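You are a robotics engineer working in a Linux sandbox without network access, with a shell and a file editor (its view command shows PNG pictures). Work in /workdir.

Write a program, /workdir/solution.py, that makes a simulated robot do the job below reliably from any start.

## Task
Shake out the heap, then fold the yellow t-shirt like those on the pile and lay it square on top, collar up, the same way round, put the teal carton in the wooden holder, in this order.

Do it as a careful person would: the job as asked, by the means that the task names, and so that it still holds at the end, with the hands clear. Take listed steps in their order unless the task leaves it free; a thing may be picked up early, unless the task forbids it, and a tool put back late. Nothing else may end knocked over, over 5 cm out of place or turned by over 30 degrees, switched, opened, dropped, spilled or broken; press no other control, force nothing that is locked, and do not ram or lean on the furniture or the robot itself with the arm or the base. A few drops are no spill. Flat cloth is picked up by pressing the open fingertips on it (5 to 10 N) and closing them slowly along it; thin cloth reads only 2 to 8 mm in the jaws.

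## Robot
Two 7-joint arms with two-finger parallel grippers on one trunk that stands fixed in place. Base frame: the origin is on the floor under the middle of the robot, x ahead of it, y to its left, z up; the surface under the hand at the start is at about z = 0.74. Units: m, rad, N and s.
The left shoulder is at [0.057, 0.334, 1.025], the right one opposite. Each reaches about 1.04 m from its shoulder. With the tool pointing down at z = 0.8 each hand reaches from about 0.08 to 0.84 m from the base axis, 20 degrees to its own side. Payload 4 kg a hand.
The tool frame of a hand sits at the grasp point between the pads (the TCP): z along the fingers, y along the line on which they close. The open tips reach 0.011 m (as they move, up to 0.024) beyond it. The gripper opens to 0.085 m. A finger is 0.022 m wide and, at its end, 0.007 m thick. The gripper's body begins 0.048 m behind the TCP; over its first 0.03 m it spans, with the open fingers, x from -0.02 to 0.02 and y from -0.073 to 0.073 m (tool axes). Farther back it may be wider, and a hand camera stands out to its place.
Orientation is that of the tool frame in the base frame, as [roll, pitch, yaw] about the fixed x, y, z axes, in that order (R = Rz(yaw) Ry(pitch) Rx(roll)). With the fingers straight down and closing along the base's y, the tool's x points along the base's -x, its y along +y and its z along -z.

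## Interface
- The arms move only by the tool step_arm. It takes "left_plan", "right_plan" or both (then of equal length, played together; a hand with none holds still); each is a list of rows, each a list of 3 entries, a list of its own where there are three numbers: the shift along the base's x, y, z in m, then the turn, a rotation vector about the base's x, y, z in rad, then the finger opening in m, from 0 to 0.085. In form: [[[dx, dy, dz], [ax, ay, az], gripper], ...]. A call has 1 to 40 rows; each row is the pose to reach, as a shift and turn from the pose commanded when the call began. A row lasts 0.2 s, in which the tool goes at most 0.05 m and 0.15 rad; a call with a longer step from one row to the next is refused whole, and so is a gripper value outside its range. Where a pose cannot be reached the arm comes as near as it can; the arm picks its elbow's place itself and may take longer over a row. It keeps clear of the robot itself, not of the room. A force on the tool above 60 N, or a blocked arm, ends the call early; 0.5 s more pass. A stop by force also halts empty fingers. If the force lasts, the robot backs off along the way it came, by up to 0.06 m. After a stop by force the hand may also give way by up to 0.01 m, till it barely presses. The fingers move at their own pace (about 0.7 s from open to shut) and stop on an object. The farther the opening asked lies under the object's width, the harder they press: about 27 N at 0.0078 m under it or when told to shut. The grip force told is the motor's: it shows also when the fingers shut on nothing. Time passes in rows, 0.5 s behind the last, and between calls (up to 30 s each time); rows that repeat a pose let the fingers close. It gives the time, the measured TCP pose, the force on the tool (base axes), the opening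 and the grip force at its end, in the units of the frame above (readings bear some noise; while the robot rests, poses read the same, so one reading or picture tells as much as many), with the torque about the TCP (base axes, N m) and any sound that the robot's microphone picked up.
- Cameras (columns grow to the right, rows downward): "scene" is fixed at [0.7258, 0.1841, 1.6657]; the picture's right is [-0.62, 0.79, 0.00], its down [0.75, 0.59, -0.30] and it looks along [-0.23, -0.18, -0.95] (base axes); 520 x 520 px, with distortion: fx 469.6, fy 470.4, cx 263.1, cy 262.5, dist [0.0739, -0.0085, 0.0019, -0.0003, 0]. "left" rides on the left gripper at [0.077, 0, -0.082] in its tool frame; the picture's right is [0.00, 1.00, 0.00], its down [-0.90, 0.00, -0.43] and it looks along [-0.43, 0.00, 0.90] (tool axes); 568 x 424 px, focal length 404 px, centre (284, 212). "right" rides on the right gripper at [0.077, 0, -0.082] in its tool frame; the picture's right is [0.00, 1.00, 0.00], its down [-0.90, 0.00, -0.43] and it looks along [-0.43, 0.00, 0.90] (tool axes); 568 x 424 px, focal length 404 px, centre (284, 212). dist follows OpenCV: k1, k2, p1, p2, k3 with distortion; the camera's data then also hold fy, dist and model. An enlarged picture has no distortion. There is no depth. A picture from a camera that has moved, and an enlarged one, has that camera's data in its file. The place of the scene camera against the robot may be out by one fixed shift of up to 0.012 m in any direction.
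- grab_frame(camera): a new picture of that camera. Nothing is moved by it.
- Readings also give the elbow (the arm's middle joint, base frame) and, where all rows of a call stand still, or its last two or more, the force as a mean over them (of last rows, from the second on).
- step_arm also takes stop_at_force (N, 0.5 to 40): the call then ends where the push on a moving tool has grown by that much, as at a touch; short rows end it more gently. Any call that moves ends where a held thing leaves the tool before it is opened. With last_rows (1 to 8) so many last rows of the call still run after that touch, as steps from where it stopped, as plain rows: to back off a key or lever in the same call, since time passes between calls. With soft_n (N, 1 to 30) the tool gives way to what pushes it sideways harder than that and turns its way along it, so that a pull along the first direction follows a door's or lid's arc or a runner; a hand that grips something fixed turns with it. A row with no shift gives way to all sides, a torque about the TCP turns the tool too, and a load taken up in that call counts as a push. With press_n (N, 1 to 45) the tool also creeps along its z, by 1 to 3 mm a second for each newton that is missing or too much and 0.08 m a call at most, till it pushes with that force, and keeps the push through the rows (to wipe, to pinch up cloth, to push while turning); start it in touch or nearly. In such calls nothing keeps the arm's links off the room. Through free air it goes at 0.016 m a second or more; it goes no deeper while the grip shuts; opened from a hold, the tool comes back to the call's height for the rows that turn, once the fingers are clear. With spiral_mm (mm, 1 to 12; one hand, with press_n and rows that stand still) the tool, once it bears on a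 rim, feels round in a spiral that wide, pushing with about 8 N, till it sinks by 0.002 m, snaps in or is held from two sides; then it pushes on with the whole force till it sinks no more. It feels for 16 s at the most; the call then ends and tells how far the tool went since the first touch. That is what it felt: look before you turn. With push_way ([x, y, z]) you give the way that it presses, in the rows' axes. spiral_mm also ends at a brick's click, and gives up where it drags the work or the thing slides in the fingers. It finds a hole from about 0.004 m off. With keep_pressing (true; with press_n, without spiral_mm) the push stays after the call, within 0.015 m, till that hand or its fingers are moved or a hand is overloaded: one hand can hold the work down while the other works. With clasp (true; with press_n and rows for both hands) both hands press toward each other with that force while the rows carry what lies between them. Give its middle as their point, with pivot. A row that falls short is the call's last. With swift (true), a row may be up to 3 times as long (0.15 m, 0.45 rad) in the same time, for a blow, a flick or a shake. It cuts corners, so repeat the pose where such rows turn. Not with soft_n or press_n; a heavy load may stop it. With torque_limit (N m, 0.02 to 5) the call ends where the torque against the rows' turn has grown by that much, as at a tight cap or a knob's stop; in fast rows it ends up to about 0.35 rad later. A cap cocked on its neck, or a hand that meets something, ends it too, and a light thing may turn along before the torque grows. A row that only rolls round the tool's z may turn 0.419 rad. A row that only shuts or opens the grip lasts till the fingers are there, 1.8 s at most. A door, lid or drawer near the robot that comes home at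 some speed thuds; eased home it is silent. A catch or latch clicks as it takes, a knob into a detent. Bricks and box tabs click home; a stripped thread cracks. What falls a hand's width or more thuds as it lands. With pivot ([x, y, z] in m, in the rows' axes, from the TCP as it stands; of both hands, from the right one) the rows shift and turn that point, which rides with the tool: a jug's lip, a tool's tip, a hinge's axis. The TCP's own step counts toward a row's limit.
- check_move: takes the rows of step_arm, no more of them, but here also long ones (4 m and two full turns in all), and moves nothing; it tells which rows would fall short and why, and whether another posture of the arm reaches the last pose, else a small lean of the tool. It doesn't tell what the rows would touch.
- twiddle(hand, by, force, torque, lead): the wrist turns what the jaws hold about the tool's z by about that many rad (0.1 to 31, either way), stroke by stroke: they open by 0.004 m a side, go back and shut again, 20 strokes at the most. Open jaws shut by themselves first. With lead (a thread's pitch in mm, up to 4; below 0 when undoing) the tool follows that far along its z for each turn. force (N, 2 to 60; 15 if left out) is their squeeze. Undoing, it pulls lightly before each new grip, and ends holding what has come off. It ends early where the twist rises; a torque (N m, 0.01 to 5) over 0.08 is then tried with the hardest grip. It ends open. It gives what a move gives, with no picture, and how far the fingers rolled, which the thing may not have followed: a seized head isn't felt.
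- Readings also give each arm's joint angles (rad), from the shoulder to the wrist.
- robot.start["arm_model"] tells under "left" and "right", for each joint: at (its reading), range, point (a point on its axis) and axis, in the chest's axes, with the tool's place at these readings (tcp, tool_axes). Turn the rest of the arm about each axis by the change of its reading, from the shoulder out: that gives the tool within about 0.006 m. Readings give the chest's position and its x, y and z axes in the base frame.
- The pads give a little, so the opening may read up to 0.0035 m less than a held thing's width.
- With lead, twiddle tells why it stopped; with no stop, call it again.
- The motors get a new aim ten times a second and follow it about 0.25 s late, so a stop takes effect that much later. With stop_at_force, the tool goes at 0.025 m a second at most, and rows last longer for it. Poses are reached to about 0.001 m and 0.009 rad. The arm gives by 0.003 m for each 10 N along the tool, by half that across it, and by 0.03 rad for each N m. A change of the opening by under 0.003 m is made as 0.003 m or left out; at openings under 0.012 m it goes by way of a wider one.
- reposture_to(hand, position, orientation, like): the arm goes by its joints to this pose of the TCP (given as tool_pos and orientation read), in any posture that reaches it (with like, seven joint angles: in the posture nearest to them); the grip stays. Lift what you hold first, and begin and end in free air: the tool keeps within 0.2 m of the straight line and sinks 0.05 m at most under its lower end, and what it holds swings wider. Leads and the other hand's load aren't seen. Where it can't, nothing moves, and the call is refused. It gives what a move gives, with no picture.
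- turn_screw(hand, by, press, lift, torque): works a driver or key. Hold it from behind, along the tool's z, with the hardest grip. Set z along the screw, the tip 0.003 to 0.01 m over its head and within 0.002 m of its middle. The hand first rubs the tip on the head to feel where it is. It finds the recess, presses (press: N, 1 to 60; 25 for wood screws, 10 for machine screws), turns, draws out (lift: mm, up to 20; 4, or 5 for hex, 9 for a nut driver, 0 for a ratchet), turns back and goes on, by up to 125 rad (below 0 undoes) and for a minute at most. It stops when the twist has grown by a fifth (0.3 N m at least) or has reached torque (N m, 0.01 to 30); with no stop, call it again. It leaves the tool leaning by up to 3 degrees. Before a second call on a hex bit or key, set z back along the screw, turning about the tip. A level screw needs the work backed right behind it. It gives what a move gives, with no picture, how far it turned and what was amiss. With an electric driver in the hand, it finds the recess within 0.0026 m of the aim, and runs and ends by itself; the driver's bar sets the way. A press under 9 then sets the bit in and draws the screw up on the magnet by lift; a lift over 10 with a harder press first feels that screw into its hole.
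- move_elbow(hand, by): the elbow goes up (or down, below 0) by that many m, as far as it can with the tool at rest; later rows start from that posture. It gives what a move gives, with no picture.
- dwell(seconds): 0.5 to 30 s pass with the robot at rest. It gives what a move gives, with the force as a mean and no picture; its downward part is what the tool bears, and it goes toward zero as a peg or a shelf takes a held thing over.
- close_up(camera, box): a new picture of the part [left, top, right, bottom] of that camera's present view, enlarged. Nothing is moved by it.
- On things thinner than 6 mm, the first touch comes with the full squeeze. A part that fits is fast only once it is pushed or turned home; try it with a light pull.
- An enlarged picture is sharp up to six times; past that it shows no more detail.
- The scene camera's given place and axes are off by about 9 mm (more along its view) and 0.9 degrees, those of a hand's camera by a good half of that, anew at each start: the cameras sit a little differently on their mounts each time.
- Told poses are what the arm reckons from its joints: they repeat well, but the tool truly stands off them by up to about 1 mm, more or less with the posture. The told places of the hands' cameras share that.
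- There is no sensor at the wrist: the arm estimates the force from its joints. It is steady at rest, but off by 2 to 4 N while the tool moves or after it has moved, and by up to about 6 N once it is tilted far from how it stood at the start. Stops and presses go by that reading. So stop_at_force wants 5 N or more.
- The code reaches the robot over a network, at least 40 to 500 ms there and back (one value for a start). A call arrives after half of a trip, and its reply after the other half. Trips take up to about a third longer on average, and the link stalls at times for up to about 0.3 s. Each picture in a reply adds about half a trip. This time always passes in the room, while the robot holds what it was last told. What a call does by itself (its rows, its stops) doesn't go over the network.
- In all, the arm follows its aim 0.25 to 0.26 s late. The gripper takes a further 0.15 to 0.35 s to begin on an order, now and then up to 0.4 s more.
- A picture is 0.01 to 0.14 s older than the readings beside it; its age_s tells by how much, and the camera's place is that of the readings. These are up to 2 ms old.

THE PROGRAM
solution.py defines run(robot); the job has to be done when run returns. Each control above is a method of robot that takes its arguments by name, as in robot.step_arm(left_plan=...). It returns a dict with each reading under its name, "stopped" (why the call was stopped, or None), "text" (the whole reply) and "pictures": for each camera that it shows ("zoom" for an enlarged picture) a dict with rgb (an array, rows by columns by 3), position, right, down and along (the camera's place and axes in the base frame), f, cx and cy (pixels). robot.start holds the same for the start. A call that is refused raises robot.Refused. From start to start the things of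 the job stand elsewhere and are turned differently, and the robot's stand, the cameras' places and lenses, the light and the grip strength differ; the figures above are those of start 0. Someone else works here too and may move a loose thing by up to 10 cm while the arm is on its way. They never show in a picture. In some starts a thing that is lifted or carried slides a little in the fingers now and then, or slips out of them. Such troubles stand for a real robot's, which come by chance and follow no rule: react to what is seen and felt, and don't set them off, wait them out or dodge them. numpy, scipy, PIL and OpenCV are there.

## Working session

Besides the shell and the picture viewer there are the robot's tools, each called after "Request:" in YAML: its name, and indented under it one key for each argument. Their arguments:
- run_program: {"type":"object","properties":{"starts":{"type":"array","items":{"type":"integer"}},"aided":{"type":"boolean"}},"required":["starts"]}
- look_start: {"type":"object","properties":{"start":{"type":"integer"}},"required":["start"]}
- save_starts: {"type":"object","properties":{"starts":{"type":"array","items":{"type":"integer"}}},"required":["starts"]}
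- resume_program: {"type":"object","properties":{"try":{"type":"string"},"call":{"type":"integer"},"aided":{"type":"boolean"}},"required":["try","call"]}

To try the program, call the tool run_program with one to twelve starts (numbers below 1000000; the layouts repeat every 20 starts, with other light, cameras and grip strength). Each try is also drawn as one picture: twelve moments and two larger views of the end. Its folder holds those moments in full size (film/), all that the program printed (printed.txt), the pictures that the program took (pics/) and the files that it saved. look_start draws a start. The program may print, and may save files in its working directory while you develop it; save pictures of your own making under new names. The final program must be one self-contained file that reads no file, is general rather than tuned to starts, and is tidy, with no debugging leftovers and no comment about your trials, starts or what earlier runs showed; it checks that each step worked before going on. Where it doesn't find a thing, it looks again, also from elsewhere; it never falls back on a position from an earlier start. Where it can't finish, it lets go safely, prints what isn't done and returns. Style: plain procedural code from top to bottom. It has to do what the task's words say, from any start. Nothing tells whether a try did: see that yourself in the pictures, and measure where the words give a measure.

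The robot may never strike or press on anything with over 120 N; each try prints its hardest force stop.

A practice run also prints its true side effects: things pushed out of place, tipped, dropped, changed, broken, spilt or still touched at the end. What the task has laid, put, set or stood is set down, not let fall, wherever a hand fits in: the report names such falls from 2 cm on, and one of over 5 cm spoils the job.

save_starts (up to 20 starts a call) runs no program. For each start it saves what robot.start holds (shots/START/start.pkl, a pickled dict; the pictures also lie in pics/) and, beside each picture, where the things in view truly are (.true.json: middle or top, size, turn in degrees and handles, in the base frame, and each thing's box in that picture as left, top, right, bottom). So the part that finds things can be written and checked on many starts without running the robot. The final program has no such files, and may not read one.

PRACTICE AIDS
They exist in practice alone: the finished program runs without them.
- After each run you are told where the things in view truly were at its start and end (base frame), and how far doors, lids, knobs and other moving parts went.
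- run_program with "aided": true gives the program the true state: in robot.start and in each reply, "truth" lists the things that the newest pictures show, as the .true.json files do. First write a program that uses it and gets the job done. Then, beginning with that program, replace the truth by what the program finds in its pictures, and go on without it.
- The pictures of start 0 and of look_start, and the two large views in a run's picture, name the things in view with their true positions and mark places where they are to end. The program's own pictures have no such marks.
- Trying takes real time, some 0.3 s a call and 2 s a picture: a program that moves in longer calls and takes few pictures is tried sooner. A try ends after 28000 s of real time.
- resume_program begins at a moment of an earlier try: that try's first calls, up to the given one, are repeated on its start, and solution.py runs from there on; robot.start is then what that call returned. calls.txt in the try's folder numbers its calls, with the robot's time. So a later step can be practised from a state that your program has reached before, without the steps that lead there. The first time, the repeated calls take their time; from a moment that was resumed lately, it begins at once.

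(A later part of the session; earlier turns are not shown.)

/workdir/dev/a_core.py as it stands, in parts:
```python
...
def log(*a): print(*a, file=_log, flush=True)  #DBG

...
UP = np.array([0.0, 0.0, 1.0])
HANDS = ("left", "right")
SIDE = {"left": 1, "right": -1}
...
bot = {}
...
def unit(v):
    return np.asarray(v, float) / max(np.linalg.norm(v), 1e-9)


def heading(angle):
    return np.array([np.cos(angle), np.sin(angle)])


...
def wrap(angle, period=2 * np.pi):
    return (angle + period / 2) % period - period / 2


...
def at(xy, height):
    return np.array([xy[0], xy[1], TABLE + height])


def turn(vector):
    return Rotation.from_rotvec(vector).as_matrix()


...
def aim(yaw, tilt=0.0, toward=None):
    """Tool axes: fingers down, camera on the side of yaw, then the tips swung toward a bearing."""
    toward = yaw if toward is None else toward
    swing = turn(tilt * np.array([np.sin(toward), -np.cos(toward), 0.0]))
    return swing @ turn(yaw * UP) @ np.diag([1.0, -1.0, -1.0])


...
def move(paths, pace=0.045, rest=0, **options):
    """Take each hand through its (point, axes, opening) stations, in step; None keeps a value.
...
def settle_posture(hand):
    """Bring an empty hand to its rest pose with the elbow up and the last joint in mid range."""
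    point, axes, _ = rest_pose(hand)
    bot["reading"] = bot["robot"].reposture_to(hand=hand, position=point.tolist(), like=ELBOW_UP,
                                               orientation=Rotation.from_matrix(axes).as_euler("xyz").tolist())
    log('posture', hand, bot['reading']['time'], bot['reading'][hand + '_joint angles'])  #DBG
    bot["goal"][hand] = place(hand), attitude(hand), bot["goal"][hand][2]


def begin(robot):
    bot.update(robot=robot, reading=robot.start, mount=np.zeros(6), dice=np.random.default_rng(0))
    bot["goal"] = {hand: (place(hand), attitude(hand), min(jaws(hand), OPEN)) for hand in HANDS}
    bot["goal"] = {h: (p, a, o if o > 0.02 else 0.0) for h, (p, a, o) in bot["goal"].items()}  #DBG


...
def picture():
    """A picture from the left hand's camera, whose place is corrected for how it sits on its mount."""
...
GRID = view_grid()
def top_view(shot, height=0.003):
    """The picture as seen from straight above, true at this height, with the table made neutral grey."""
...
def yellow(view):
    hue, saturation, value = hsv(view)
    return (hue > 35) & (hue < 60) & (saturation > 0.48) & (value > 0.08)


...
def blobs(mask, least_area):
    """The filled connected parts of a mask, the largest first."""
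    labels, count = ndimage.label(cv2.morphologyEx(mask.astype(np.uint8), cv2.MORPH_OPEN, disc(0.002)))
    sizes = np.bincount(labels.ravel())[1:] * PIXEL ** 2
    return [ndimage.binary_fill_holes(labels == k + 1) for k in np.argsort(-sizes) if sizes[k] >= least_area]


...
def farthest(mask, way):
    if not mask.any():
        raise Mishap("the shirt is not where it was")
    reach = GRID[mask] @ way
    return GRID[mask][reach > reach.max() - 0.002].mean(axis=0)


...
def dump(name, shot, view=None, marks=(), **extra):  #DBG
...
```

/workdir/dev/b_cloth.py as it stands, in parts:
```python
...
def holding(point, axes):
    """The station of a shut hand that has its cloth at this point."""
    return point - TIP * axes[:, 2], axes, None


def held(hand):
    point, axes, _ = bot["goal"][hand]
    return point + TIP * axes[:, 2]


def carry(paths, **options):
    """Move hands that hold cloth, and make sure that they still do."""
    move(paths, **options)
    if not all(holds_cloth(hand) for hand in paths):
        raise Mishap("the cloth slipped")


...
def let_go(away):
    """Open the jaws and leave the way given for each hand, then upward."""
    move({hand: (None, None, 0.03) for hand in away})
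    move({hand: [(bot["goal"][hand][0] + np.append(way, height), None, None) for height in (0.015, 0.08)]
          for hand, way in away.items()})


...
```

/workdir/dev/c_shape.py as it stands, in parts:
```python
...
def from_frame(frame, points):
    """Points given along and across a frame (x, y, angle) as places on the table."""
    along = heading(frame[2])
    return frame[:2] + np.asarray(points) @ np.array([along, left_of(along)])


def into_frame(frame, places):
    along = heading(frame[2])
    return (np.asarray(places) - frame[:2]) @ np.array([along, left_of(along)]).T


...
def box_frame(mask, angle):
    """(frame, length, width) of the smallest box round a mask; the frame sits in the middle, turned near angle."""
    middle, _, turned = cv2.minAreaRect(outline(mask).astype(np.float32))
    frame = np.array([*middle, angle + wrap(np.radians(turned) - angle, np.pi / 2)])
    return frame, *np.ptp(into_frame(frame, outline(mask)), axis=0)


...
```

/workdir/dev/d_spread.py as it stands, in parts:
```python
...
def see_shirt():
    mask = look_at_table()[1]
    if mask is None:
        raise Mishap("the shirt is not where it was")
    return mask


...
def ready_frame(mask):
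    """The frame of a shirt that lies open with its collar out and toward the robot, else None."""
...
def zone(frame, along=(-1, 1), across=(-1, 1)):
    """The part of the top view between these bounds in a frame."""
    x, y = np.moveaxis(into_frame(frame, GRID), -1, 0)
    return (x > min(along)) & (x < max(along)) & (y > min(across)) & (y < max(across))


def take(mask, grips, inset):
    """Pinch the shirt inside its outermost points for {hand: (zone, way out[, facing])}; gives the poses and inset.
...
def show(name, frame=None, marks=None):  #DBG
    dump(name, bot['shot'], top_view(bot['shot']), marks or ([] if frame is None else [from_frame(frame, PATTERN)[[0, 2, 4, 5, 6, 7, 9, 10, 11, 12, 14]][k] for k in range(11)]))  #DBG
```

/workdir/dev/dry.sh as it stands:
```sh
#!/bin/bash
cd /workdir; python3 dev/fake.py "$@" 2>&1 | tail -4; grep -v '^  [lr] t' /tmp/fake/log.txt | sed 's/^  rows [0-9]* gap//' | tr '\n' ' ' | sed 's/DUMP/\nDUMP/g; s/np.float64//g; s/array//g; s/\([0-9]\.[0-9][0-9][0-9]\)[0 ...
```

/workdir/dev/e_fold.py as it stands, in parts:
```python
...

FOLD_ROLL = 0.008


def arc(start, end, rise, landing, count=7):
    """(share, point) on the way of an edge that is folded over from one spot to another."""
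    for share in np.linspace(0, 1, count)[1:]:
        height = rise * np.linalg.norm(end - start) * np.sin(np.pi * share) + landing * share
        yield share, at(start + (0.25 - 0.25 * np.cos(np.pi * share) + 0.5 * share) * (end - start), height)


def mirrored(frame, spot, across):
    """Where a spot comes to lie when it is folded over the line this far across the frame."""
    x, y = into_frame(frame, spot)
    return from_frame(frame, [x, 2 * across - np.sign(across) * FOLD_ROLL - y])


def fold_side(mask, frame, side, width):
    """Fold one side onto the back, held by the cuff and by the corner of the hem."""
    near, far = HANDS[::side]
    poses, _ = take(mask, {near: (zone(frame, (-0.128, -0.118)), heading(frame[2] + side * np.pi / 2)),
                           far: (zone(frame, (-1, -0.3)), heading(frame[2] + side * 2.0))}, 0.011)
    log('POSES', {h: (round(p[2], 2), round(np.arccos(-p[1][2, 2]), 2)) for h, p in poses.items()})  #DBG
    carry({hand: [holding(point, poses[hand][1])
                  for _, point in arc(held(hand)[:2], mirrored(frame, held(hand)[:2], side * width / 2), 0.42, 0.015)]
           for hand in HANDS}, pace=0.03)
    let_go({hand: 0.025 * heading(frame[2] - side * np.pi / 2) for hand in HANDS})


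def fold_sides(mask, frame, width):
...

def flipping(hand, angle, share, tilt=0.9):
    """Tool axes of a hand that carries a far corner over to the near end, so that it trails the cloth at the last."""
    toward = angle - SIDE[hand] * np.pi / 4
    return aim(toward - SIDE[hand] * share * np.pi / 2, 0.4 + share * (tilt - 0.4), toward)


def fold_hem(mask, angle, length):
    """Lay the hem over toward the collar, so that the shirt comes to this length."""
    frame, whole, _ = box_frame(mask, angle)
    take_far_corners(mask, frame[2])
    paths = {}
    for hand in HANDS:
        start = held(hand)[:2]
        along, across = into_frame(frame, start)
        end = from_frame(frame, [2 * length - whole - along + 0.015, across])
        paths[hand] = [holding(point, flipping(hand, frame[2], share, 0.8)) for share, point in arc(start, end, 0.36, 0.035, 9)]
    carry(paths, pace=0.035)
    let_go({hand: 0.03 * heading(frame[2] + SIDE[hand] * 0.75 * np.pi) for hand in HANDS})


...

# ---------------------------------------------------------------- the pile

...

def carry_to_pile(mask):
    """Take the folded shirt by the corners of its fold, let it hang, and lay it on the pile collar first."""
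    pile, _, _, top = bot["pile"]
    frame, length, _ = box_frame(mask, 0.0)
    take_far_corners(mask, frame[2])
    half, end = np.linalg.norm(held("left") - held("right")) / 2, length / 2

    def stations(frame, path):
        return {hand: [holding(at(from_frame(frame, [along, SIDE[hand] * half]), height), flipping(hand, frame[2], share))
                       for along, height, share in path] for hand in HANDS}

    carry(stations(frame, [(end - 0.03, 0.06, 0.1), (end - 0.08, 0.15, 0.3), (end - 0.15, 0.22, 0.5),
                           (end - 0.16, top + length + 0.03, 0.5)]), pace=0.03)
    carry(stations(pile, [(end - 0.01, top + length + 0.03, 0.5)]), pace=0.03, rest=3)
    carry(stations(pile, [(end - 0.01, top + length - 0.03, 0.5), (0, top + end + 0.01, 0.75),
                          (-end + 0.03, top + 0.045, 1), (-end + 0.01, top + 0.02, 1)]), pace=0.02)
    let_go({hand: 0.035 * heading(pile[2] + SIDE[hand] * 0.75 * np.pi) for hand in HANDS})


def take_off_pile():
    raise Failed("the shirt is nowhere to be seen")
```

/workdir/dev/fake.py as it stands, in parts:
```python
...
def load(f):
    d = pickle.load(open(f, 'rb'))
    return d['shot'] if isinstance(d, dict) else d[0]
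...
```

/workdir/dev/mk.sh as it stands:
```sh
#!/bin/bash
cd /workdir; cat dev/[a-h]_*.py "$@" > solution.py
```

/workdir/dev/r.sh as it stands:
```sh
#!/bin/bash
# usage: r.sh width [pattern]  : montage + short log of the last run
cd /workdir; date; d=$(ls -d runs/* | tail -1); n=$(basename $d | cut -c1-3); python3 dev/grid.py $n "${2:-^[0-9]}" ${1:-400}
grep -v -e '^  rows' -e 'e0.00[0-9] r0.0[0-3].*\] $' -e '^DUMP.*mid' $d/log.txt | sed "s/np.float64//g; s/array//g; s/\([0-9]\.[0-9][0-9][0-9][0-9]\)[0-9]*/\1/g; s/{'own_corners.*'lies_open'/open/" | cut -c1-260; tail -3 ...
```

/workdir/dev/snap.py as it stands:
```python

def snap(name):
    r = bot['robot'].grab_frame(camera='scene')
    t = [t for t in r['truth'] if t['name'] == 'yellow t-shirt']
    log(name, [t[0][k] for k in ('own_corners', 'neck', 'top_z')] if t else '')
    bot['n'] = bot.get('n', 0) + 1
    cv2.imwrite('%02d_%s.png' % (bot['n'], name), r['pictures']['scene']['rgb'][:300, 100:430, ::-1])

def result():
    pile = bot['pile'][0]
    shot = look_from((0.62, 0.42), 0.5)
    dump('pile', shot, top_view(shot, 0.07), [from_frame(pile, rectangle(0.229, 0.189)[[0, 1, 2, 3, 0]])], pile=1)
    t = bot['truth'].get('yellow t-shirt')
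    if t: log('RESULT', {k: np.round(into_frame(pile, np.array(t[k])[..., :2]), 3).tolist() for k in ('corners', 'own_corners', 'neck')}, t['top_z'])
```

View /workdir/view/m.jpg

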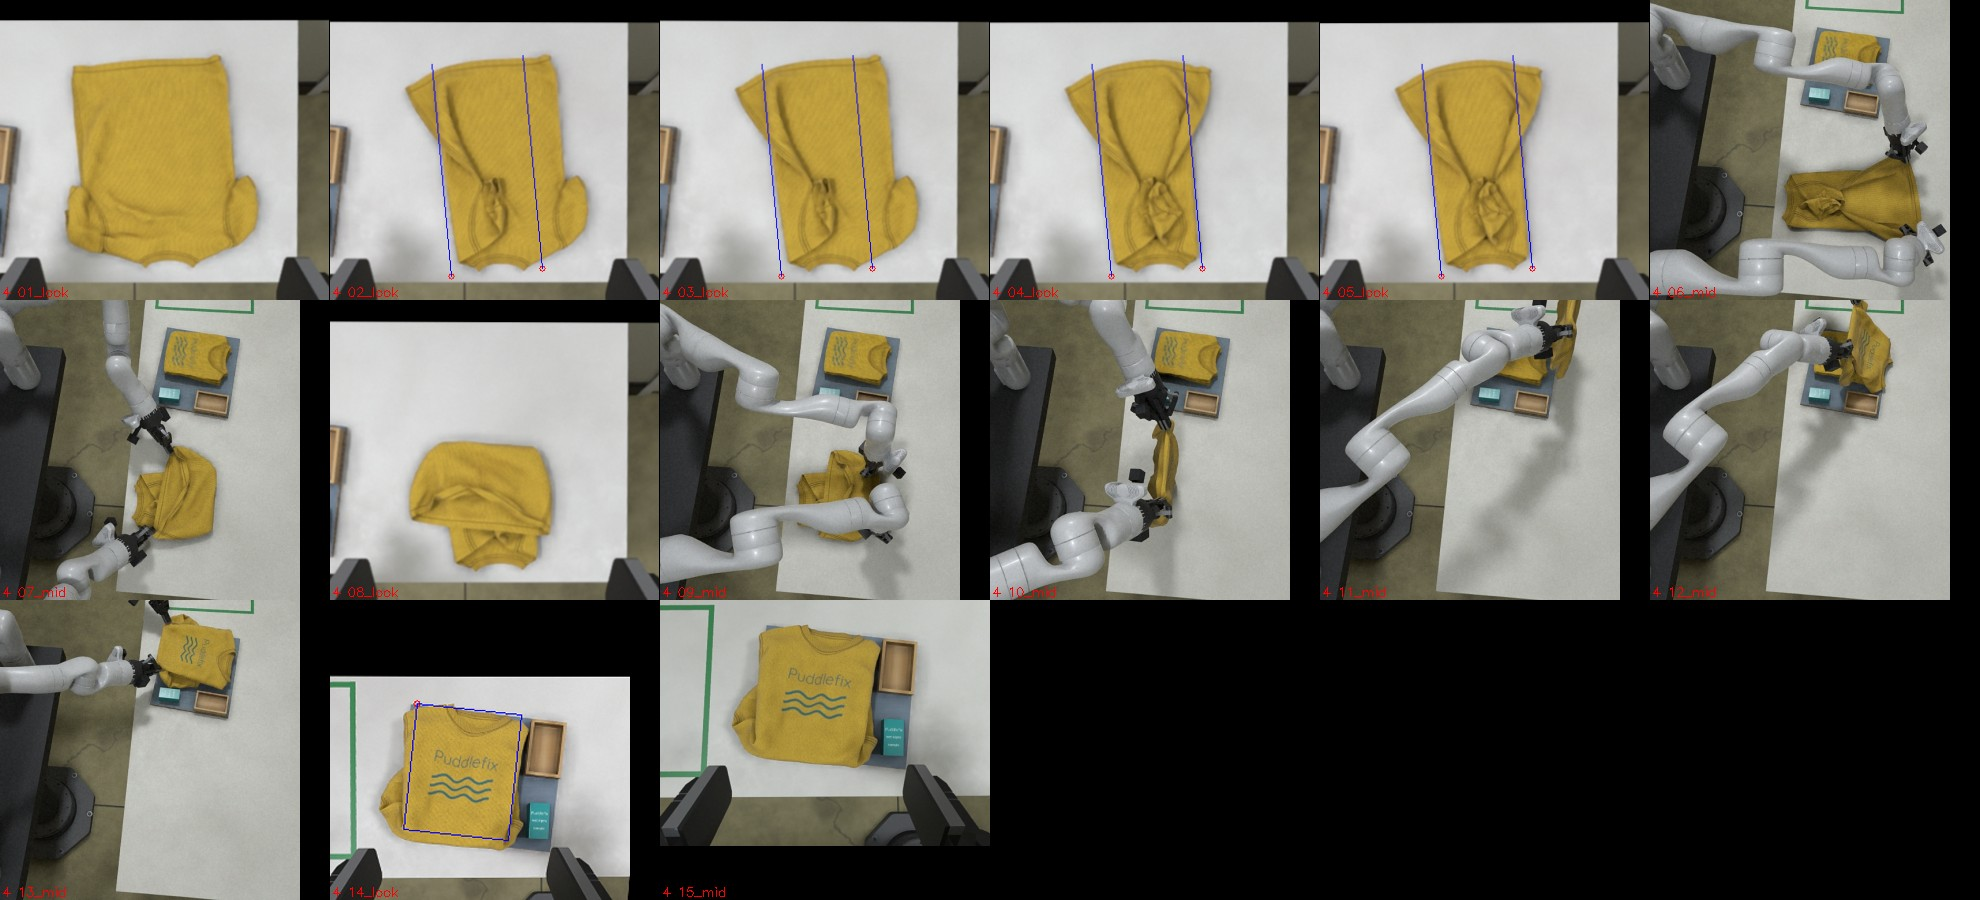

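```bash
cd /workdir; python3 - <<'EOF'
E='dev/e_fold.py'
s=open(E).read()
s=s.replace('''FOLD_ROLL = 0.008
''','')
s=s.replace('''def mirrored(frame, spot, across):
    """Where a spot comes to lie when it is folded over the line this far across the frame."""
    x, y = into_frame(frame, spot)
    return from_frame(frame, [x, 2 * across - np.sign(across) * FOLD_ROLL - y])


''','')
i=s.index("    carry({hand: [holding(point, poses[hand][1])"); j=s.index("    let_go({hand: 0.025 * heading(frame[2] - side")
s=s[:i]+'''    paths = {}
    for hand, taken_up in ((near, 0.033), (far, 0.014)):
        along, across = into_frame(frame, held(hand)[:2])
        end = from_frame(frame, [along, side * (width + taken_up) - across])
        paths[hand] = [holding(point, poses[hand][1]) for _, point in arc(held(hand)[:2], end, 0.38, 0.018)]
    carry(paths, pace=0.03)
'''+s[j:]
i=s.index('def flipping'); j=s.index('# ---------------------------------------------------------------- the pile')
s=s[:i]+'''def fold_collar_over(mask, angle, length):
    """Lay the upper half over onto the lower one, so that the shirt comes to this length, collar up."""
    frame, whole, width = box_frame(mask, angle)
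    across = width / 2 - 0.02
    poses, _ = take(mask, {hand: (zone(frame, across=SIDE[hand] * across + np.array([-0.004, 0.004])), -heading(frame[2]),
                                  frame[2] + SIDE[hand] * np.pi / 2) for hand in HANDS}, 0.009)
    paths = {}
    for hand in HANDS:
        along, across = into_frame(frame, held(hand)[:2])
        end = from_frame(frame, [2 * length - whole - along - 0.012, across])
        paths[hand] = [holding(point, turn([0, -0.65 * share, 0]) @ poses[hand][1])
                       for share, point in arc(held(hand)[:2], end, 0.3, 0.035, 9)]
    carry(paths, pace=0.035)
    snap('flipped')  #DBG
    let_go({hand: 0.02 * heading(frame[2]) for hand in HANDS})


def fold_shirt(mask, frame):
    _, length, width, _ = bot["pile"]
    mask = fold_sides(mask, frame, width)
    log('STRIP', box_frame(mask, frame[2] + np.pi))  #DBG
    fold_collar_over(mask, wrap(frame[2] + np.pi), length)
    mask = see_shirt()
    show('folded')  #DBG
    log('FOLDED', box_frame(mask, 0), bot['truth'].get('yellow t-shirt'))  #DBG
    return mask


'''+s[j:]
i=s.index('def carry_to_pile'); j=s.index('def take_off_pile')
s=s[:i]+'''def carry_to_pile(mask):
    """Raise the folded shirt by the corners of its fold, lead it behind the pile, and draw it on top from there."""
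    pile, pile_length, _, top = bot["pile"]
    frame, length, _ = box_frame(mask, 0.0)
    poses, _ = take(mask, {hand: (True, heading(frame[2] + SIDE[hand] * 0.75 * np.pi), frame[2] + SIDE[hand] * np.pi / 4)
                           for hand in HANDS}, 0.016)
    half, end = np.linalg.norm(held("left") - held("right")) / 2, pile_length / 2

    def stations(frame, path):
        return {hand: [holding(at(from_frame(frame, [along, SIDE[hand] * half]), height), turn([0, -0.3, 0]) @ poses[hand][1])
                       for along, height in path] for hand in HANDS}

    carry(stations(frame, [(0.025 - length / 2, 0.05), (0.05 - length / 2, top + 0.07)]), pace=0.02)
    snap('raised')  #DBG
    carry(stations(pile, [(end - 0.03, top + 0.07)]), pace=0.02)
    snap('behind')  #DBG
    carry(stations(pile, [(end - 0.09, top + 0.05), (-end + 0.05, top + 0.035), (-end + 0.015, top + 0.02)]), pace=0.02)
    snap('laid')  #DBG
    let_go({hand: 0.035 * heading(pile[2] + SIDE[hand] * 0.75 * np.pi) for hand in HANDS})


'''+s[j:]
open(E,'w').write(s)
EOF
cat > dev/e19.py <<'EOF'

def run(robot):
    begin(robot)
    bot['mount'] = np.array([3, 2.1, -1.1, -1.1, 6, -1.9]) / 1000
    bot['pile'] = np.array([0.651, 0.442, -0.1]), 0.225, 0.186, 0.051
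    mask = see_shirt()
    frame = ready_frame(mask)
    show('flat', frame)
    mask = fold_shirt(mask, frame)
    carry_to_pile(mask)
    result()
EOF
python3 - <<'EOF'
s=open('/workdir/dev/snap.py').read()
s=s.replace("r['pictures']['scene']['rgb'][:300, 100:430, ::-1]","cv2.resize(r['pictures']['scene']['rgb'][:, :, ::-1], None, fx=0.75, fy=0.75)")
open('/workdir/dev/snap.py','w').write(s)
import pickle
d=pickle.load(open('/workdir/runs/022_start4/04_folded.pkl','rb')); d['shot']['position']=[d['shot']['position'][0]+0.2]+list(d['shot']['position'][1:]); pickle.dump(d,open('/tmp/far.pkl','wb'))
EOF
bash dev/mk.sh dev/snap.py dev/e19.py; bash dev/dry.sh runs/022_start4/01_flat.pkl runs/022_start4/02_side.pkl runs/022_start4/03_side.pkl /tmp/far.pkl | cut -c1-200;  grep rows /tmp/fake/log.txt | tr '\n' ' '; ls start0/pics
```

```text
ok 0.5843982696533203
 0.187 READY angle 0.07 body 0.991 misfit 0.001 along -0.005 across -0.006 turn -0.03 beyond 0.020 
DUMP 01_flat   0.021  0.021  0.033 POSES {'right': ((0.52), (0.5)), 'left': ((-0.36), (0.6))}  0.012  0.111  0.107  0.107 
DUMP 02_side   0.024  0.024  0.043 POSES {'left': ((-0.23), (0.8)), 'right': ((0.5), (0.8))}  0.023  0.127  0.124  0.114 
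DUMP 03_side  STRIP (([ 0.723, -0.05      ,  6.283]), (0.439), (0.168))  0.028  0.028  0.028  0.027 flipped [[[0.722, 0.063, 0.741], [0.672, 0.043, 0.742], [0.562, 0.061, 0.741], [0.718, 0.128, 0.741]
DUMP 05_folded  FOLDED (([ 0.822, -0.053, -0.052]), (0.219), (0.199)) None  0.028  0.028  0.028  0.028 raised [[[0.722, 0.063, 0.741], [0.672, 0.043, 0.742], [0.562, 0.061, 0.741], [0.718, 0.128, 0.74
DUMP 09_pile  
  rows 15 gap 0.187   rows 8 gap 0.021   rows 3 gap 0.021   rows 2 gap 0.033   rows 12 gap 0.012   rows 1 gap 0.111   rows 3 gap 0.107   rows 8 gap 0.107   rows 7 gap 0.024   rows 3 gap 0.024   rows 2 gap 0.043   rows 12 gap 0.023   rows 1 gap 0.127   rows 3 gap 0.124   rows 8 gap 0.114   rows 9 gap 0.028   rows 3 gap 0.028   rows 2 gap 0.028   rows 16 gap 0.027   rows 1 gap 0.037   rows 3 gap 0.037   rows 9 gap 0.051   rows 7 gap 0.028   rows 3 gap 0.028   rows 2 gap 0.028   rows 7 gap 0.028   rows 25 gap 0.031   rows 13 gap 0.050   rows 1 gap 0.050   rows 3 gap 0.050   rows 10 gap 0.099 000_left.json
000_left.png
000_right.json
000_right.png
000_scene.json
000_scene.png
```

View /workdir/start0/pics/000_scene.png

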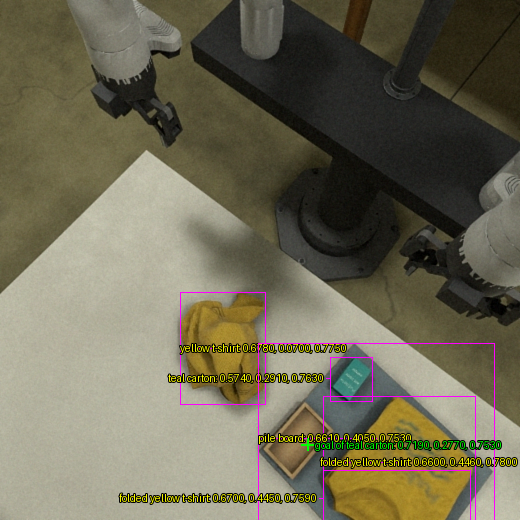

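Request:
resume_program:
  try: "020_start4"
  call: 105
  aided: true

```text
start 4: the program ran to its end; ended at 344 s after 40 calls; force stops 0; side effects: none; picture: runs/025_start4/film.png
truly, at the start (base frame, m): yellow t-shirt middle [0.656, 0.073, 0.772], its own corners (two of the hem, then the upper outer ends) [[0.66, -0.006, 0.741], [0.651, 0.066, 0.741], [0.754, 0.123, 0.741], [0.579, 0.019, 0.741]], the middle of its top edge [0.678, 0.157, 0.745], 20% lying open; teal carton middle [0.562, 0.289, 0.763], turned -93.0 degrees; wooden holder top [0.706, 0.272, 0.753], turned -97.0 degrees; folded yellow t-shirt middle [0.651, 0.442, 0.78], turned -96.0 degrees; pile board middle [0.651, 0.401, 0.753], turned -97.0 degrees; folded yellow t-shirt middle [0.661, 0.439, 0.759], turned -98.0 degrees
truly, at the end (base frame, m): yellow t-shirt middle [0.608, 0.426, 0.796], its own corners (two of the hem, then the upper outer ends) [[0.743, 0.464, 0.806], [0.703, 0.312, 0.78], [0.578, 0.381, 0.8], [0.64, 0.467, 0.796]], the middle of its top edge [0.689, 0.432, 0.796], 35% lying open; teal carton middle [0.562, 0.289, 0.763], turned -93.0 degrees; wooden holder top [0.706, 0.272, 0.753], turned -97.0 degrees; folded yellow t-shirt middle [0.65, 0.442, 0.78], turned -96.0 degrees; folded yellow t-shirt middle [0.661, 0.439, 0.759], turned -98.0 degrees; pile board middle [0.651, 0.401, 0.753], turned -97.0 degrees
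```

```bash
cd /workdir; bash dev/r.sh 400
```

```text
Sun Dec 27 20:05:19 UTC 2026
READY angle 0.07 body 0.990 misfit 0.0017 along -0.005 across -0.006 turn -0.03 beyond 0.020
DUMP 01_flat open: 0.93, 'top_z': 0.762}
POSES {'right': ((0.07), (0.6)), 'left': ((-0.66), (0.7))}
DUMP 02_side open: 0.75, 'top_z': 0.767}
POSES {'left': ((-0.23), (0.8)), 'right': ((0.5), (0.8))}
DUMP 03_side open: 0.53, 'top_z': 0.782}
STRIP (([ 0.7264, -0.0604,  6.3818]), (0.4404), (0.2002))
flipped [[[0.94, 0.01, 0.762], [0.934, -0.133, 0.742], [0.805, -0.076, 0.765], [0.837, -0.058, 0.746]], [0.905, -0.038, 0.778], 0.794]
DUMP 05_folded open: 0.29, 'top_z': 0.783}
FOLDED (([ 0.8548, -0.0419,  0.0356]), (0.2230), (0.2162)) {'name': 'yellow t-shirt', 'centre': [0.836, -0.044, 0.755], 'corners': [[0.745, 0.055, 0.754], [0.746, -0.143, 0.758], [0.926, -0.141, 0.742], [0.945, 0.05, 0.746]], 'top_z': 0.783, 'own_corners': [[0
raised [[[0.916, 0.009, 0.759], [0.909, -0.141, 0.742], [0.794, -0.078, 0.795], [0.817, -0.01, 0.756]], [0.888, -0.027, 0.746], 0.878]
behind [[[0.875, 0.444, 0.756], [0.815, 0.278, 0.742], [0.76, 0.379, 0.806], [0.787, 0.458, 0.769]], [0.831, 0.44, 0.75], 0.877]
laid [[[0.76, 0.488, 0.805], [0.724, 0.305, 0.778], [0.606, 0.4, 0.802], [0.657, 0.485, 0.797]], [0.708, 0.453, 0.797], 0.83]
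DUMP 09_pile open: 0.35, 'top_z': 0.832}
RESULT {'corners': [[-0.139, -0.117], [0.065, -0.124], [0.1, 0.069], [-0.128, 0.088]], 'own_corners': [[0.089, 0.031], [0.065, -0.124], [-0.067, -0.068], [-0.013, 0.024]], 'neck': [0.039, -0.006]} 0.832
143 340.0 s step_arm
```

View /workdir/view/m.jpg

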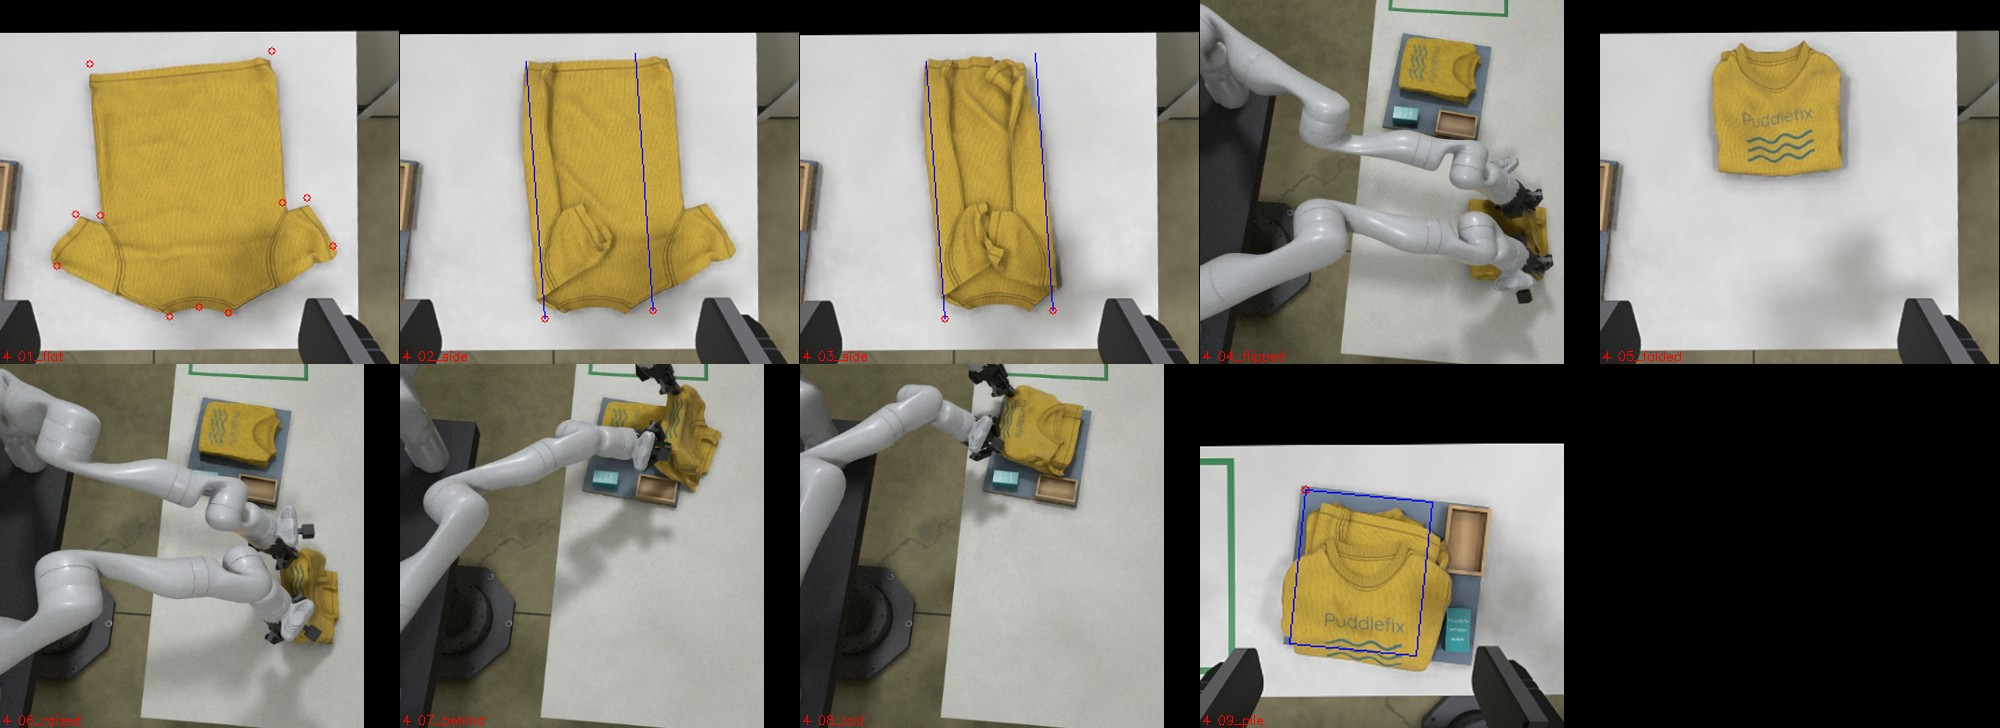

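```bash
cd /workdir; grep -n grab runs/025_start4/calls.txt | tail -8; grep -v '^  rows' runs/025_start4/log.txt | sed -n '/^DUMP 01_flat/,/^raised/p' | cut -c1-130
python3 - <<'EOF'
E='dev/e_fold.py'
s=open(E).read()
i=s.index('def carry_to_pile'); j=s.index('def take_off_pile')
s=s[:i]+'''def scoop(mask, frame, along):
    """Slide a finger of each hand under a side of the folded shirt and clamp all its layers."""
    poses, slides = {}, {}
    for hand in HANDS:
        toward = frame[2] - SIDE[hand] * 0.95
        axes = aim(toward + SIDE[hand] * np.pi / 2, 0.8, toward)
        lower_tip = axes @ [0, -np.sign(axes[2, 1]) * (SCOOP / 2 + 0.007), 0.019]
        edge = farthest(mask & zone(frame, (along - 0.01, along + 0.01)), heading(frame[2] + SIDE[hand] * np.pi / 2))
        poses[hand] = at(edge - 0.018 * heading(toward), 0.004) - lower_tip, axes
        slides[hand] = 0.022 * np.append(heading(toward), 0)
    move({hand: [(point + offset, axes, SCOOP) for offset in ([0, 0.05 * SIDE[hand], 0.14], 0.06 * UP)]
          for hand, (point, axes) in poses.items()}, pace=0.09)
    move({hand: (point, axes, None) for hand, (point, axes) in poses.items()}, pace=0.02)
    move({hand: (None, None, None) for hand in HANDS}, rest=2, press_n=4, push_way=[0, 0, -1])
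    move({hand: (bot["goal"][hand][0] + slides[hand], None, None) for hand in HANDS}, pace=0.006)
    snap('slid')  #DBG
    carry({hand: (None, None, 0.0) for hand in HANDS})


def carry_to_pile(mask):
    """Lift the folded shirt by its sides near the shoulders and lay it on the pile, fold first."""
    pile, _, _, top = bot["pile"]
    frame, length, _ = box_frame(mask, 0.0)
    scoop(mask, frame, length / 2 - 0.08)
    snap('clamped')  #DBG
    holds = {hand: into_frame(frame, held(hand)[:2]) for hand in HANDS}
    attitudes = {hand: turn(-frame[2] * UP) @ bot["goal"][hand][1] for hand in HANDS}
    log('HOLDS', holds, length)  #DBG

    def stations(frame, path):
        return {hand: [holding(at(from_frame(frame, holds[hand] - [back, 0]), height), turn(frame[2] * UP) @ attitudes[hand])
                       for back, height in path] for hand in HANDS}

    carry(stations(frame, [(0.02, 0.07), (0.07, 0.15), (0.12, top + 0.2)]), pace=0.025)
    snap('raised')  #DBG
    carry(stations(pile, [(0.15, top + 0.2)]), pace=0.03, rest=2)
    snap('over')  #DBG
    carry(stations(pile, [(0.15, top + 0.15), (0.11, top + 0.125), (0.04, top + 0.07), (0.0, top + 0.03), (0.0, top + 0.015)]), pace=0.015)
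    snap('laid')  #DBG
    move({hand: (None, None, 0.03) for hand in HANDS})
    move({hand: [(bot["goal"][hand][0] - 0.05 * np.append(unit(bot["goal"][hand][1][:2, 2]), 0) + height * UP, None, None) for height in (0.01, 0.08)] for hand in HANDS}, pace=0.02)


'''+s[j:]
s=s.replace('''# ---------------------------------------------------------------- the pile
''','''# ---------------------------------------------------------------- the pile

SCOOP = 0.05

''')
open(E,'w').write(s)
EOF
cat > dev/e22.py <<'EOF'

def run(robot):
    begin(robot)
    bot['mount'] = np.array([3, 2.1, -1.1, -1.1, 6, -1.9]) / 1000
    bot['pile'] = np.array([0.651, 0.442, -0.1]), 0.225, 0.186, 0.051
    view = top_view(picture(), 0.015)
    mask = blobs(yellow(view) & (GRID[..., 1] < 0.25), 0.01)[0]
    carry_to_pile(mask)
    result()
EOF
bash dev/mk.sh dev/snap.py dev/e22.py; bash dev/dry.sh runs/025_start4/05_folded.pkl | cut -c1-100;  grep rows /tmp/fake/log.txt | tr '\n' ' '
```

```text
115:115 272.8 s grab_frame
123:123 290.7 s grab_frame
128:128 305.5 s grab_frame
132:132 312.4 s grab_frame
137:137 326.0 s grab_frame
139:139 332.3 s grab_frame
141:141 336.0 s grab_frame
145:145 343.8 s grab_frame
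DUMP 01_flat {'own_corners': [[0.908, 0.102, 0.753], [0.932, -0.199, 0.745], [0.597, -0.304, 0.747], [0.596, 0.164, 0.758]], 'neck
  l t=257.3 w3 [0.902 0.098 0.835] e0.002 r0.01 0.0348 [-1.3, -0.6, -2.1] [0.2, 1.2, 0.2, 0.7, -0.7, 0.7, 0.9] 
  r t=257.3 w3 [0.605 0.161 0.834] e0.001 r0.00 0.0356 [0.0, -1.5, 1.8] [0.9, 1.0, 0.0, 1.2, 0.7, 0.7, -1.3] 
  r t=258.8 w2 [0.604 0.16  0.77 ] e0.000 r0.00 0.0356 [0.6, -2.2, 1.5] [0.9, 1.1, 0.1, 1.2, 0.7, 0.6, -1.4] 
  l t=258.8 w3 [0.901 0.098 0.767] e0.002 r0.01 0.0348 [-1.3, -0.3, -0.1] [0.2, 1.3, 0.1, 0.7, -0.8, 0.6, 1.0] 
  r t=261.4 w11 [0.605 0.16  0.768] e0.002 r0.00 0.0019 [-0.7, -2.5, 7.3] [0.9, 1.1, 0.1, 1.2, 0.8, 0.6, -1.4] 
  l t=261.4 w11 [0.902 0.097 0.767] e0.003 r0.00 0.0019 [-2.5, -0.9, 6.1] [0.2, 1.3, 0.1, 0.7, -0.8, 0.6, 1.0] 
POSES {'right': (np.float64(0.07), np.float64(0.6)), 'left': (np.float64(-0.66), np.float64(0.7))}
  r t=265.4 w20 [ 0.622 -0.082  0.773] e0.002 r0.00 0.0019 [-1.1, -1.6, 2.9] [0.9, 0.9, 0.5, 1.9, 0.9, -0.1, -1.4] 
  l t=265.4 w20 [0.907 0.022 0.771] e0.002 r0.01 0.0019 [-1.1, 0.0, 2.8] [0.3, 1.4, 0.2, 0.5, -0.7, 0.6, 0.8] 
  l t=267.2 w9 [0.906 0.022 0.769] e0.004 r0.01 0.03 [-2.7, -1.3, 1.4] [0.3, 1.4, 0.2, 0.6, -0.7, 0.6, 0.8] 
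  r t=267.2 w9 [ 0.622 -0.082  0.772] e0.002 r0.00 0.03 [-1.4, -2.5, 3.0] [0.9, 0.9, 0.5, 1.9, 0.8, -0.1, -1.4] 
  l t=268.6 w5 [ 0.908 -0.003  0.848] e0.005 r0.01 0.03 [-1.4, -1.0, -0.6] [0.4, 1.3, 0.3, 0.5, -0.7, 0.7, 0.7] 
  r t=268.6 w5 [ 0.624 -0.108  0.853] e0.002 r0.00 0.03 [0.1, -1.1, 0.7] [0.6, 0.6, 0.2, 1.9, 1.0, 0.2, -1.4] 
  l t=272.4 w2 [ 0.556 -0.039  1.245] e0.005 r0.00 0.0848 [-2.3, 0.9, 1.3] [1.1, 0.6, 0.8, 0.7, -0.1, 1.5, -0.5] 
  r t=272.4 w2 [ 0.52  -0.351  1.028] e0.002 r0.01 0.0853 [2.4, -2.1, -0.1] [-0.5, 0.3, -0.6, 1.6, 0.2, 1.1, -0.2] 
DUMP 02_side {'own_corners': [[0.92, -0.004, 0.762], [0.936, -0.196, 0.744], [0.601, -0.302, 0.747], [0.615, -0.091, 0.766]], 'nec
  l t=275.7 w1 [ 0.633 -0.279  0.828] e0.006 r0.01 0.0348 [-0.8, -1.0, -0.1] [1.3, 1.2, 0.8, 0.9, -0.2, 0.6, -0.8] 
  r t=275.7 w1 [ 0.922 -0.188  0.831] e0.002 r0.00 0.0348 [1.9, -2.1, 2.2] [-0.2, 1.3, -0.7, 0.9, 0.5, 0.4, 0.3] 
  l t=277.3 w2 [ 0.634 -0.28   0.766] e0.002 r0.00 0.0348 [-1.9, -2.0, 2.6] [1.3, 1.3, 0.8, 0.9, -0.2, 0.5, -0.9] 
  r t=277.3 w2 [ 0.922 -0.187  0.766] e0.002 r0.00 0.0348 [0.4, -1.4, 0.9] [-0.2, 1.4, -0.7, 0.8, 0.5, 0.3, 0.3] 
  l t=280.1 w10 [ 0.636 -0.279  0.766] e0.003 r0.01 0.0027 [-1.5, 1.7, 7.9] [1.3, 1.3, 0.8, 0.9, -0.2, 0.5, -0.9] 
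  r t=280.1 w10 [ 0.922 -0.186  0.766] e0.002 r0.01 0.0032 [-1.1, -0.5, 7.2] [-0.2, 1.4, -0.7, 0.9, 0.5, 0.3, 0.3] 
POSES {'left': (np.float64(-0.23), np.float64(0.8)), 'right': (np.float64(0.5), np.float64(0.8))}
  l t=283.3 w21 [ 0.618 -0.073  0.772] e0.003 r0.01 0.0027 [-0.8, -1.8, 5.9] [1.2, 1.0, 0.6, 1.7, -0.1, -0.2, -0.6] 
  r t=283.3 w21 [ 0.916 -0.125  0.768] e0.005 r0.00 0.0032 [1.7, -0.9, 1.8] [-0.0, 1.3, -0.6, 0.8, 0.5, 0.3, 0.2] 
  l t=285.8 w15 [ 0.618 -0.073  0.772] e0.003 r0.01 0.0297 [-1.9, 0.3, -0.1] [1.2, 1.0, 0.6, 1.7, -0.1, -0.2, -0.6] 
  r t=285.8 w15 [ 0.916 -0.125  0.768] e0.005 r0.00 0.03 [1.9, -0.9, 1.3] [-0.0, 1.3, -0.6, 0.8, 0.5, 0.3, 0.2] 
  l t=287.4 w6 [ 0.616 -0.046  0.848] e0.005 r0.01 0.0297 [-0.1, 0.3, -0.9] [1.1, 0.8, 0.6, 1.8, -0.1, -0.1, -0.6] 
  r t=287.4 w6 [ 0.915 -0.099  0.847] e0.005 r0.00 0.03 [1.0, -0.1, 1.6] [0.0, 1.2, -0.6, 0.8, 0.5, 0.4, 0.1] 
  l t=290.4 w5 [ 0.554 -0.04   1.245] e0.005 r0.00 0.0853 [0.3, -0.1, -1.0] [1.1, 0.5, 0.7, 0.7, -0.1, 1.5, -0.6] 
  r t=290.4 w5 [ 0.519 -0.351  1.025] e0.005 r0.01 0.0853 [-0.4, -1.9, 0.5] [-0.4, 0.3, -0.5, 1.6, 0.2, 1.1, -0.1] 
DUMP 03_side {'own_corners': [[0.925, -0.003, 0.762], [0.921, -0.122, 0.754], [0.601, -0.08, 0.782], [0.624, -0.095, 0.753]], 'nec
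STRIP (array([ 0.72643489, -0.06049161,  6.38187355]), np.float64(0.4404799230759826), np.float64(0.20020919406360388))
  l t=293.8 w2 [ 0.53  -0.001  0.827] e0.006 r0.00 0.0356 [-2.0, -0.6, 0.4] [1.0, 1.0, 0.8, 1.3, -0.7, 1.2, -1.8] 
  r t=293.8 w2 [ 0.545 -0.158  0.827] e0.005 r0.00 0.0356 [0.2, 0.5, 2.0] [0.6, 0.7, 0.4, 1.6, -0.4, 0.9, -1.5] 
  l t=295.2 w3 [ 0.532 -0.002  0.767] e0.001 r0.01 0.0359 [-2.7, 0.3, 7.8] [1.0, 1.0, 0.8, 1.4, -0.8, 1.1, -1.7] 
  r t=295.2 w3 [ 0.547 -0.158  0.767] e0.001 r0.01 0.0359 [0.3, -2.0, 9.9] [0.6, 0.8, 0.4, 1.6, -0.4, 0.8, -1.5] 
  l t=301.2 w44 [ 0.532 -0.002  0.768] e0.002 r0.01 0.0019 [0.0, -0.1, 7.0] [1.0, 1.0, 0.8, 1.4, -0.8, 1.1, -1.7] 
  r t=301.2 w44 [ 0.547 -0.157  0.768] e0.001 r0.01 0.0024 [0.0, -0.2, 7.1] [0.6, 0.8, 0.4, 1.6, -0.4, 0.8, -1.5] 
  l t=305.2 w22 [0.889 0.035 0.79 ] e0.002 r0.01 0.0019 [-2.1, 0.8, 0.8] [0.6, 1.4, 0.9, 0.6, -0.8, 0.7, -1.9] 
  r t=305.2 w22 [ 0.906 -0.122  0.79 ] e0.002 r0.01 0.0024 [1.5, -2.5, 2.3] [0.5, 1.3, 0.5, 0.7, -0.4, 0.6, -1.7] 
flipped [[[0.94, 0.01, 0.762], [0.934, -0.133, 0.742], [0.805, -0.076, 0.765], [0.837, -0.058, 0.746]], [0.905, -0.038, 0.778], 0.
  l t=307.3 w10 [0.889 0.035 0.79 ] e0.002 r0.00 0.03 [-0.4, 0.4, -0.7] [0.6, 1.4, 0.9, 0.6, -0.8, 0.7, -1.9] 
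  r t=307.3 w10 [ 0.906 -0.121  0.79 ] e0.002 r0.01 0.0305 [1.4, -2.8, 2.4] [0.5, 1.3, 0.5, 0.7, -0.4, 0.6, -1.7] 
  l t=308.9 w7 [0.908 0.038 0.869] e0.002 r0.00 0.03 [-1.4, 0.0, -0.9] [0.6, 1.3, 0.9, 0.6, -0.8, 0.8, -1.8] 
  r t=308.9 w7 [ 0.925 -0.119  0.869] e0.003 r0.00 0.0305 [1.4, -1.9, 1.0] [0.4, 1.2, 0.6, 0.5, -0.4, 0.8, -1.7] 
  l t=312.1 w2 [ 0.555 -0.039  1.248] e0.003 r0.00 0.0853 [-1.8, -0.6, -0.4] [1.1, 0.5, 0.7, 0.7, -0.0, 1.5, -0.6] 
  r t=312.1 w2 [ 0.518 -0.351  1.029] e0.002 r0.01 0.0853 [-0.9, -0.3, 1.8] [-0.1, 0.3, -0.1, 1.6, 0.0, 1.1, 0.0] 
DUMP 05_folded {'own_corners': [[0.94, 0.01, 0.76], [0.926, -0.141, 0.742], [0.801, -0.076, 0.762], [0.836, -0.058, 0.747]], 'neck
FOLDED (array([ 0.85481906, -0.04193503,  0.03569919]), np.float64(0.22307206345778702), np.float64(0.21621929621084596)) {'name':
  l t=316.0 w2 [0.766 0.044 0.833] e0.002 r0.00 0.0351 [-0.8, 0.9, 0.0] [0.6, 1.1, 0.5, 0.7, -0.4, 1.1, -0.4] 
  r t=316.0 w2 [ 0.772 -0.138  0.833] e0.002 r0.00 0.0348 [-0.4, 0.2, -0.7] [0.4, 1.2, 0.1, 0.6, 0.1, 1.3, -0.9] 
  l t=317.4 w4 [0.767 0.043 0.772] e0.003 r0.00 0.0356 [-1.9, 0.0, 5.0] [0.6, 1.2, 0.5, 0.8, -0.4, 1.0, -0.4] 
  r t=317.4 w4 [ 0.773 -0.137  0.772] e0.004 r0.01 0.0351 [0.6, -0.2, 8.0] [0.4, 1.2, 0.1, 0.6, 0.1, 1.2, -0.9] 
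  l t=323.4 w41 [0.766 0.04  0.773] e0.006 r0.01 0.0035 [-1.2, -2.7, 7.6] [0.6, 1.2, 0.5, 0.8, -0.4, 0.9, -0.4] 
  r t=323.4 w41 [ 0.774 -0.134  0.772] e0.004 r0.02 0.0051 [0.8, 1.6, 6.8] [0.4, 1.2, 0.1, 0.6, 0.1, 1.1, -0.9] 
  l t=325.7 w20 [0.779 0.048 0.875] e0.005 r0.00 0.0035 [-1.5, -2.5, 1.5] [0.8, 1.0, 0.6, 1.1, -0.4, 0.6, -0.4] 
  r t=325.7 w20 [ 0.785 -0.133  0.875] e0.005 r0.00 0.0049 [2.3, 1.8, 1.8] [0.5, 0.9, 0.2, 1.0, 0.1, 0.8, -1.1] 
raised [[[0.916, 0.009, 0.759], [0.909, -0.141, 0.742], [0.794, -0.078, 0.795], [0.817, -0.01, 0.756]], [0.888, -0.027, 0.746], 0.
ok 0.13237380981445312
 0.173  0.173  0.173  0.137 slid [[[0.722, 0.063, 0.741], [0.672, 0.043, 0.742], [0.562, 0.061, 0.74
DUMP 06_pile  
  rows 13 gap 0.173   rows 3 gap 0.173   rows 3 gap 0.173   rows 4 gap 0.137   rows 1 gap 0.137   rows 11 gap 0.137   rows 21 gap 0.137   rows 19 gap 0.137   rows 1 gap 0.137   rows 7 gap 0.137   rows 10 gap 0.218 
```

Request:
resume_program:
  try: "025_start4"
  call: 132
  aided: true

```text
start 4: the program ran to its end; ended at 347 s after 18 calls; force stops 0; side effects: none; picture: runs/026_start4/film.png
truly, at the start (base frame, m): yellow t-shirt middle [0.656, 0.073, 0.772], its own corners (two of the hem, then the upper outer ends) [[0.66, -0.006, 0.741], [0.651, 0.066, 0.741], [0.754, 0.123, 0.741], [0.579, 0.019, 0.741]], the middle of its top edge [0.678, 0.157, 0.745], 20% lying open; teal carton middle [0.562, 0.289, 0.763], turned -93.0 degrees; wooden holder top [0.706, 0.272, 0.753], turned -97.0 degrees; folded yellow t-shirt middle [0.651, 0.442, 0.78], turned -96.0 degrees; pile board middle [0.651, 0.401, 0.753], turned -97.0 degrees; folded yellow t-shirt middle [0.661, 0.439, 0.759], turned -98.0 degrees
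truly, at the end (base frame, m): yellow t-shirt middle [0.632, 0.439, 0.809], its own corners (two of the hem, then the upper outer ends) [[0.681, 0.504, 0.793], [0.708, 0.343, 0.791], [0.598, 0.4, 0.798], [0.625, 0.44, 0.817]], the middle of its top edge [0.735, 0.432, 0.792], 29% lying open; teal carton middle [0.562, 0.289, 0.763], turned -93.0 degrees; wooden holder top [0.706, 0.272, 0.753], turned -97.0 degrees; folded yellow t-shirt middle [0.651, 0.442, 0.78], turned -96.0 degrees; folded yellow t-shirt middle [0.661, 0.44, 0.759], turned -98.0 degrees; pile board middle [0.651, 0.401, 0.753], turned -97.0 degrees
```

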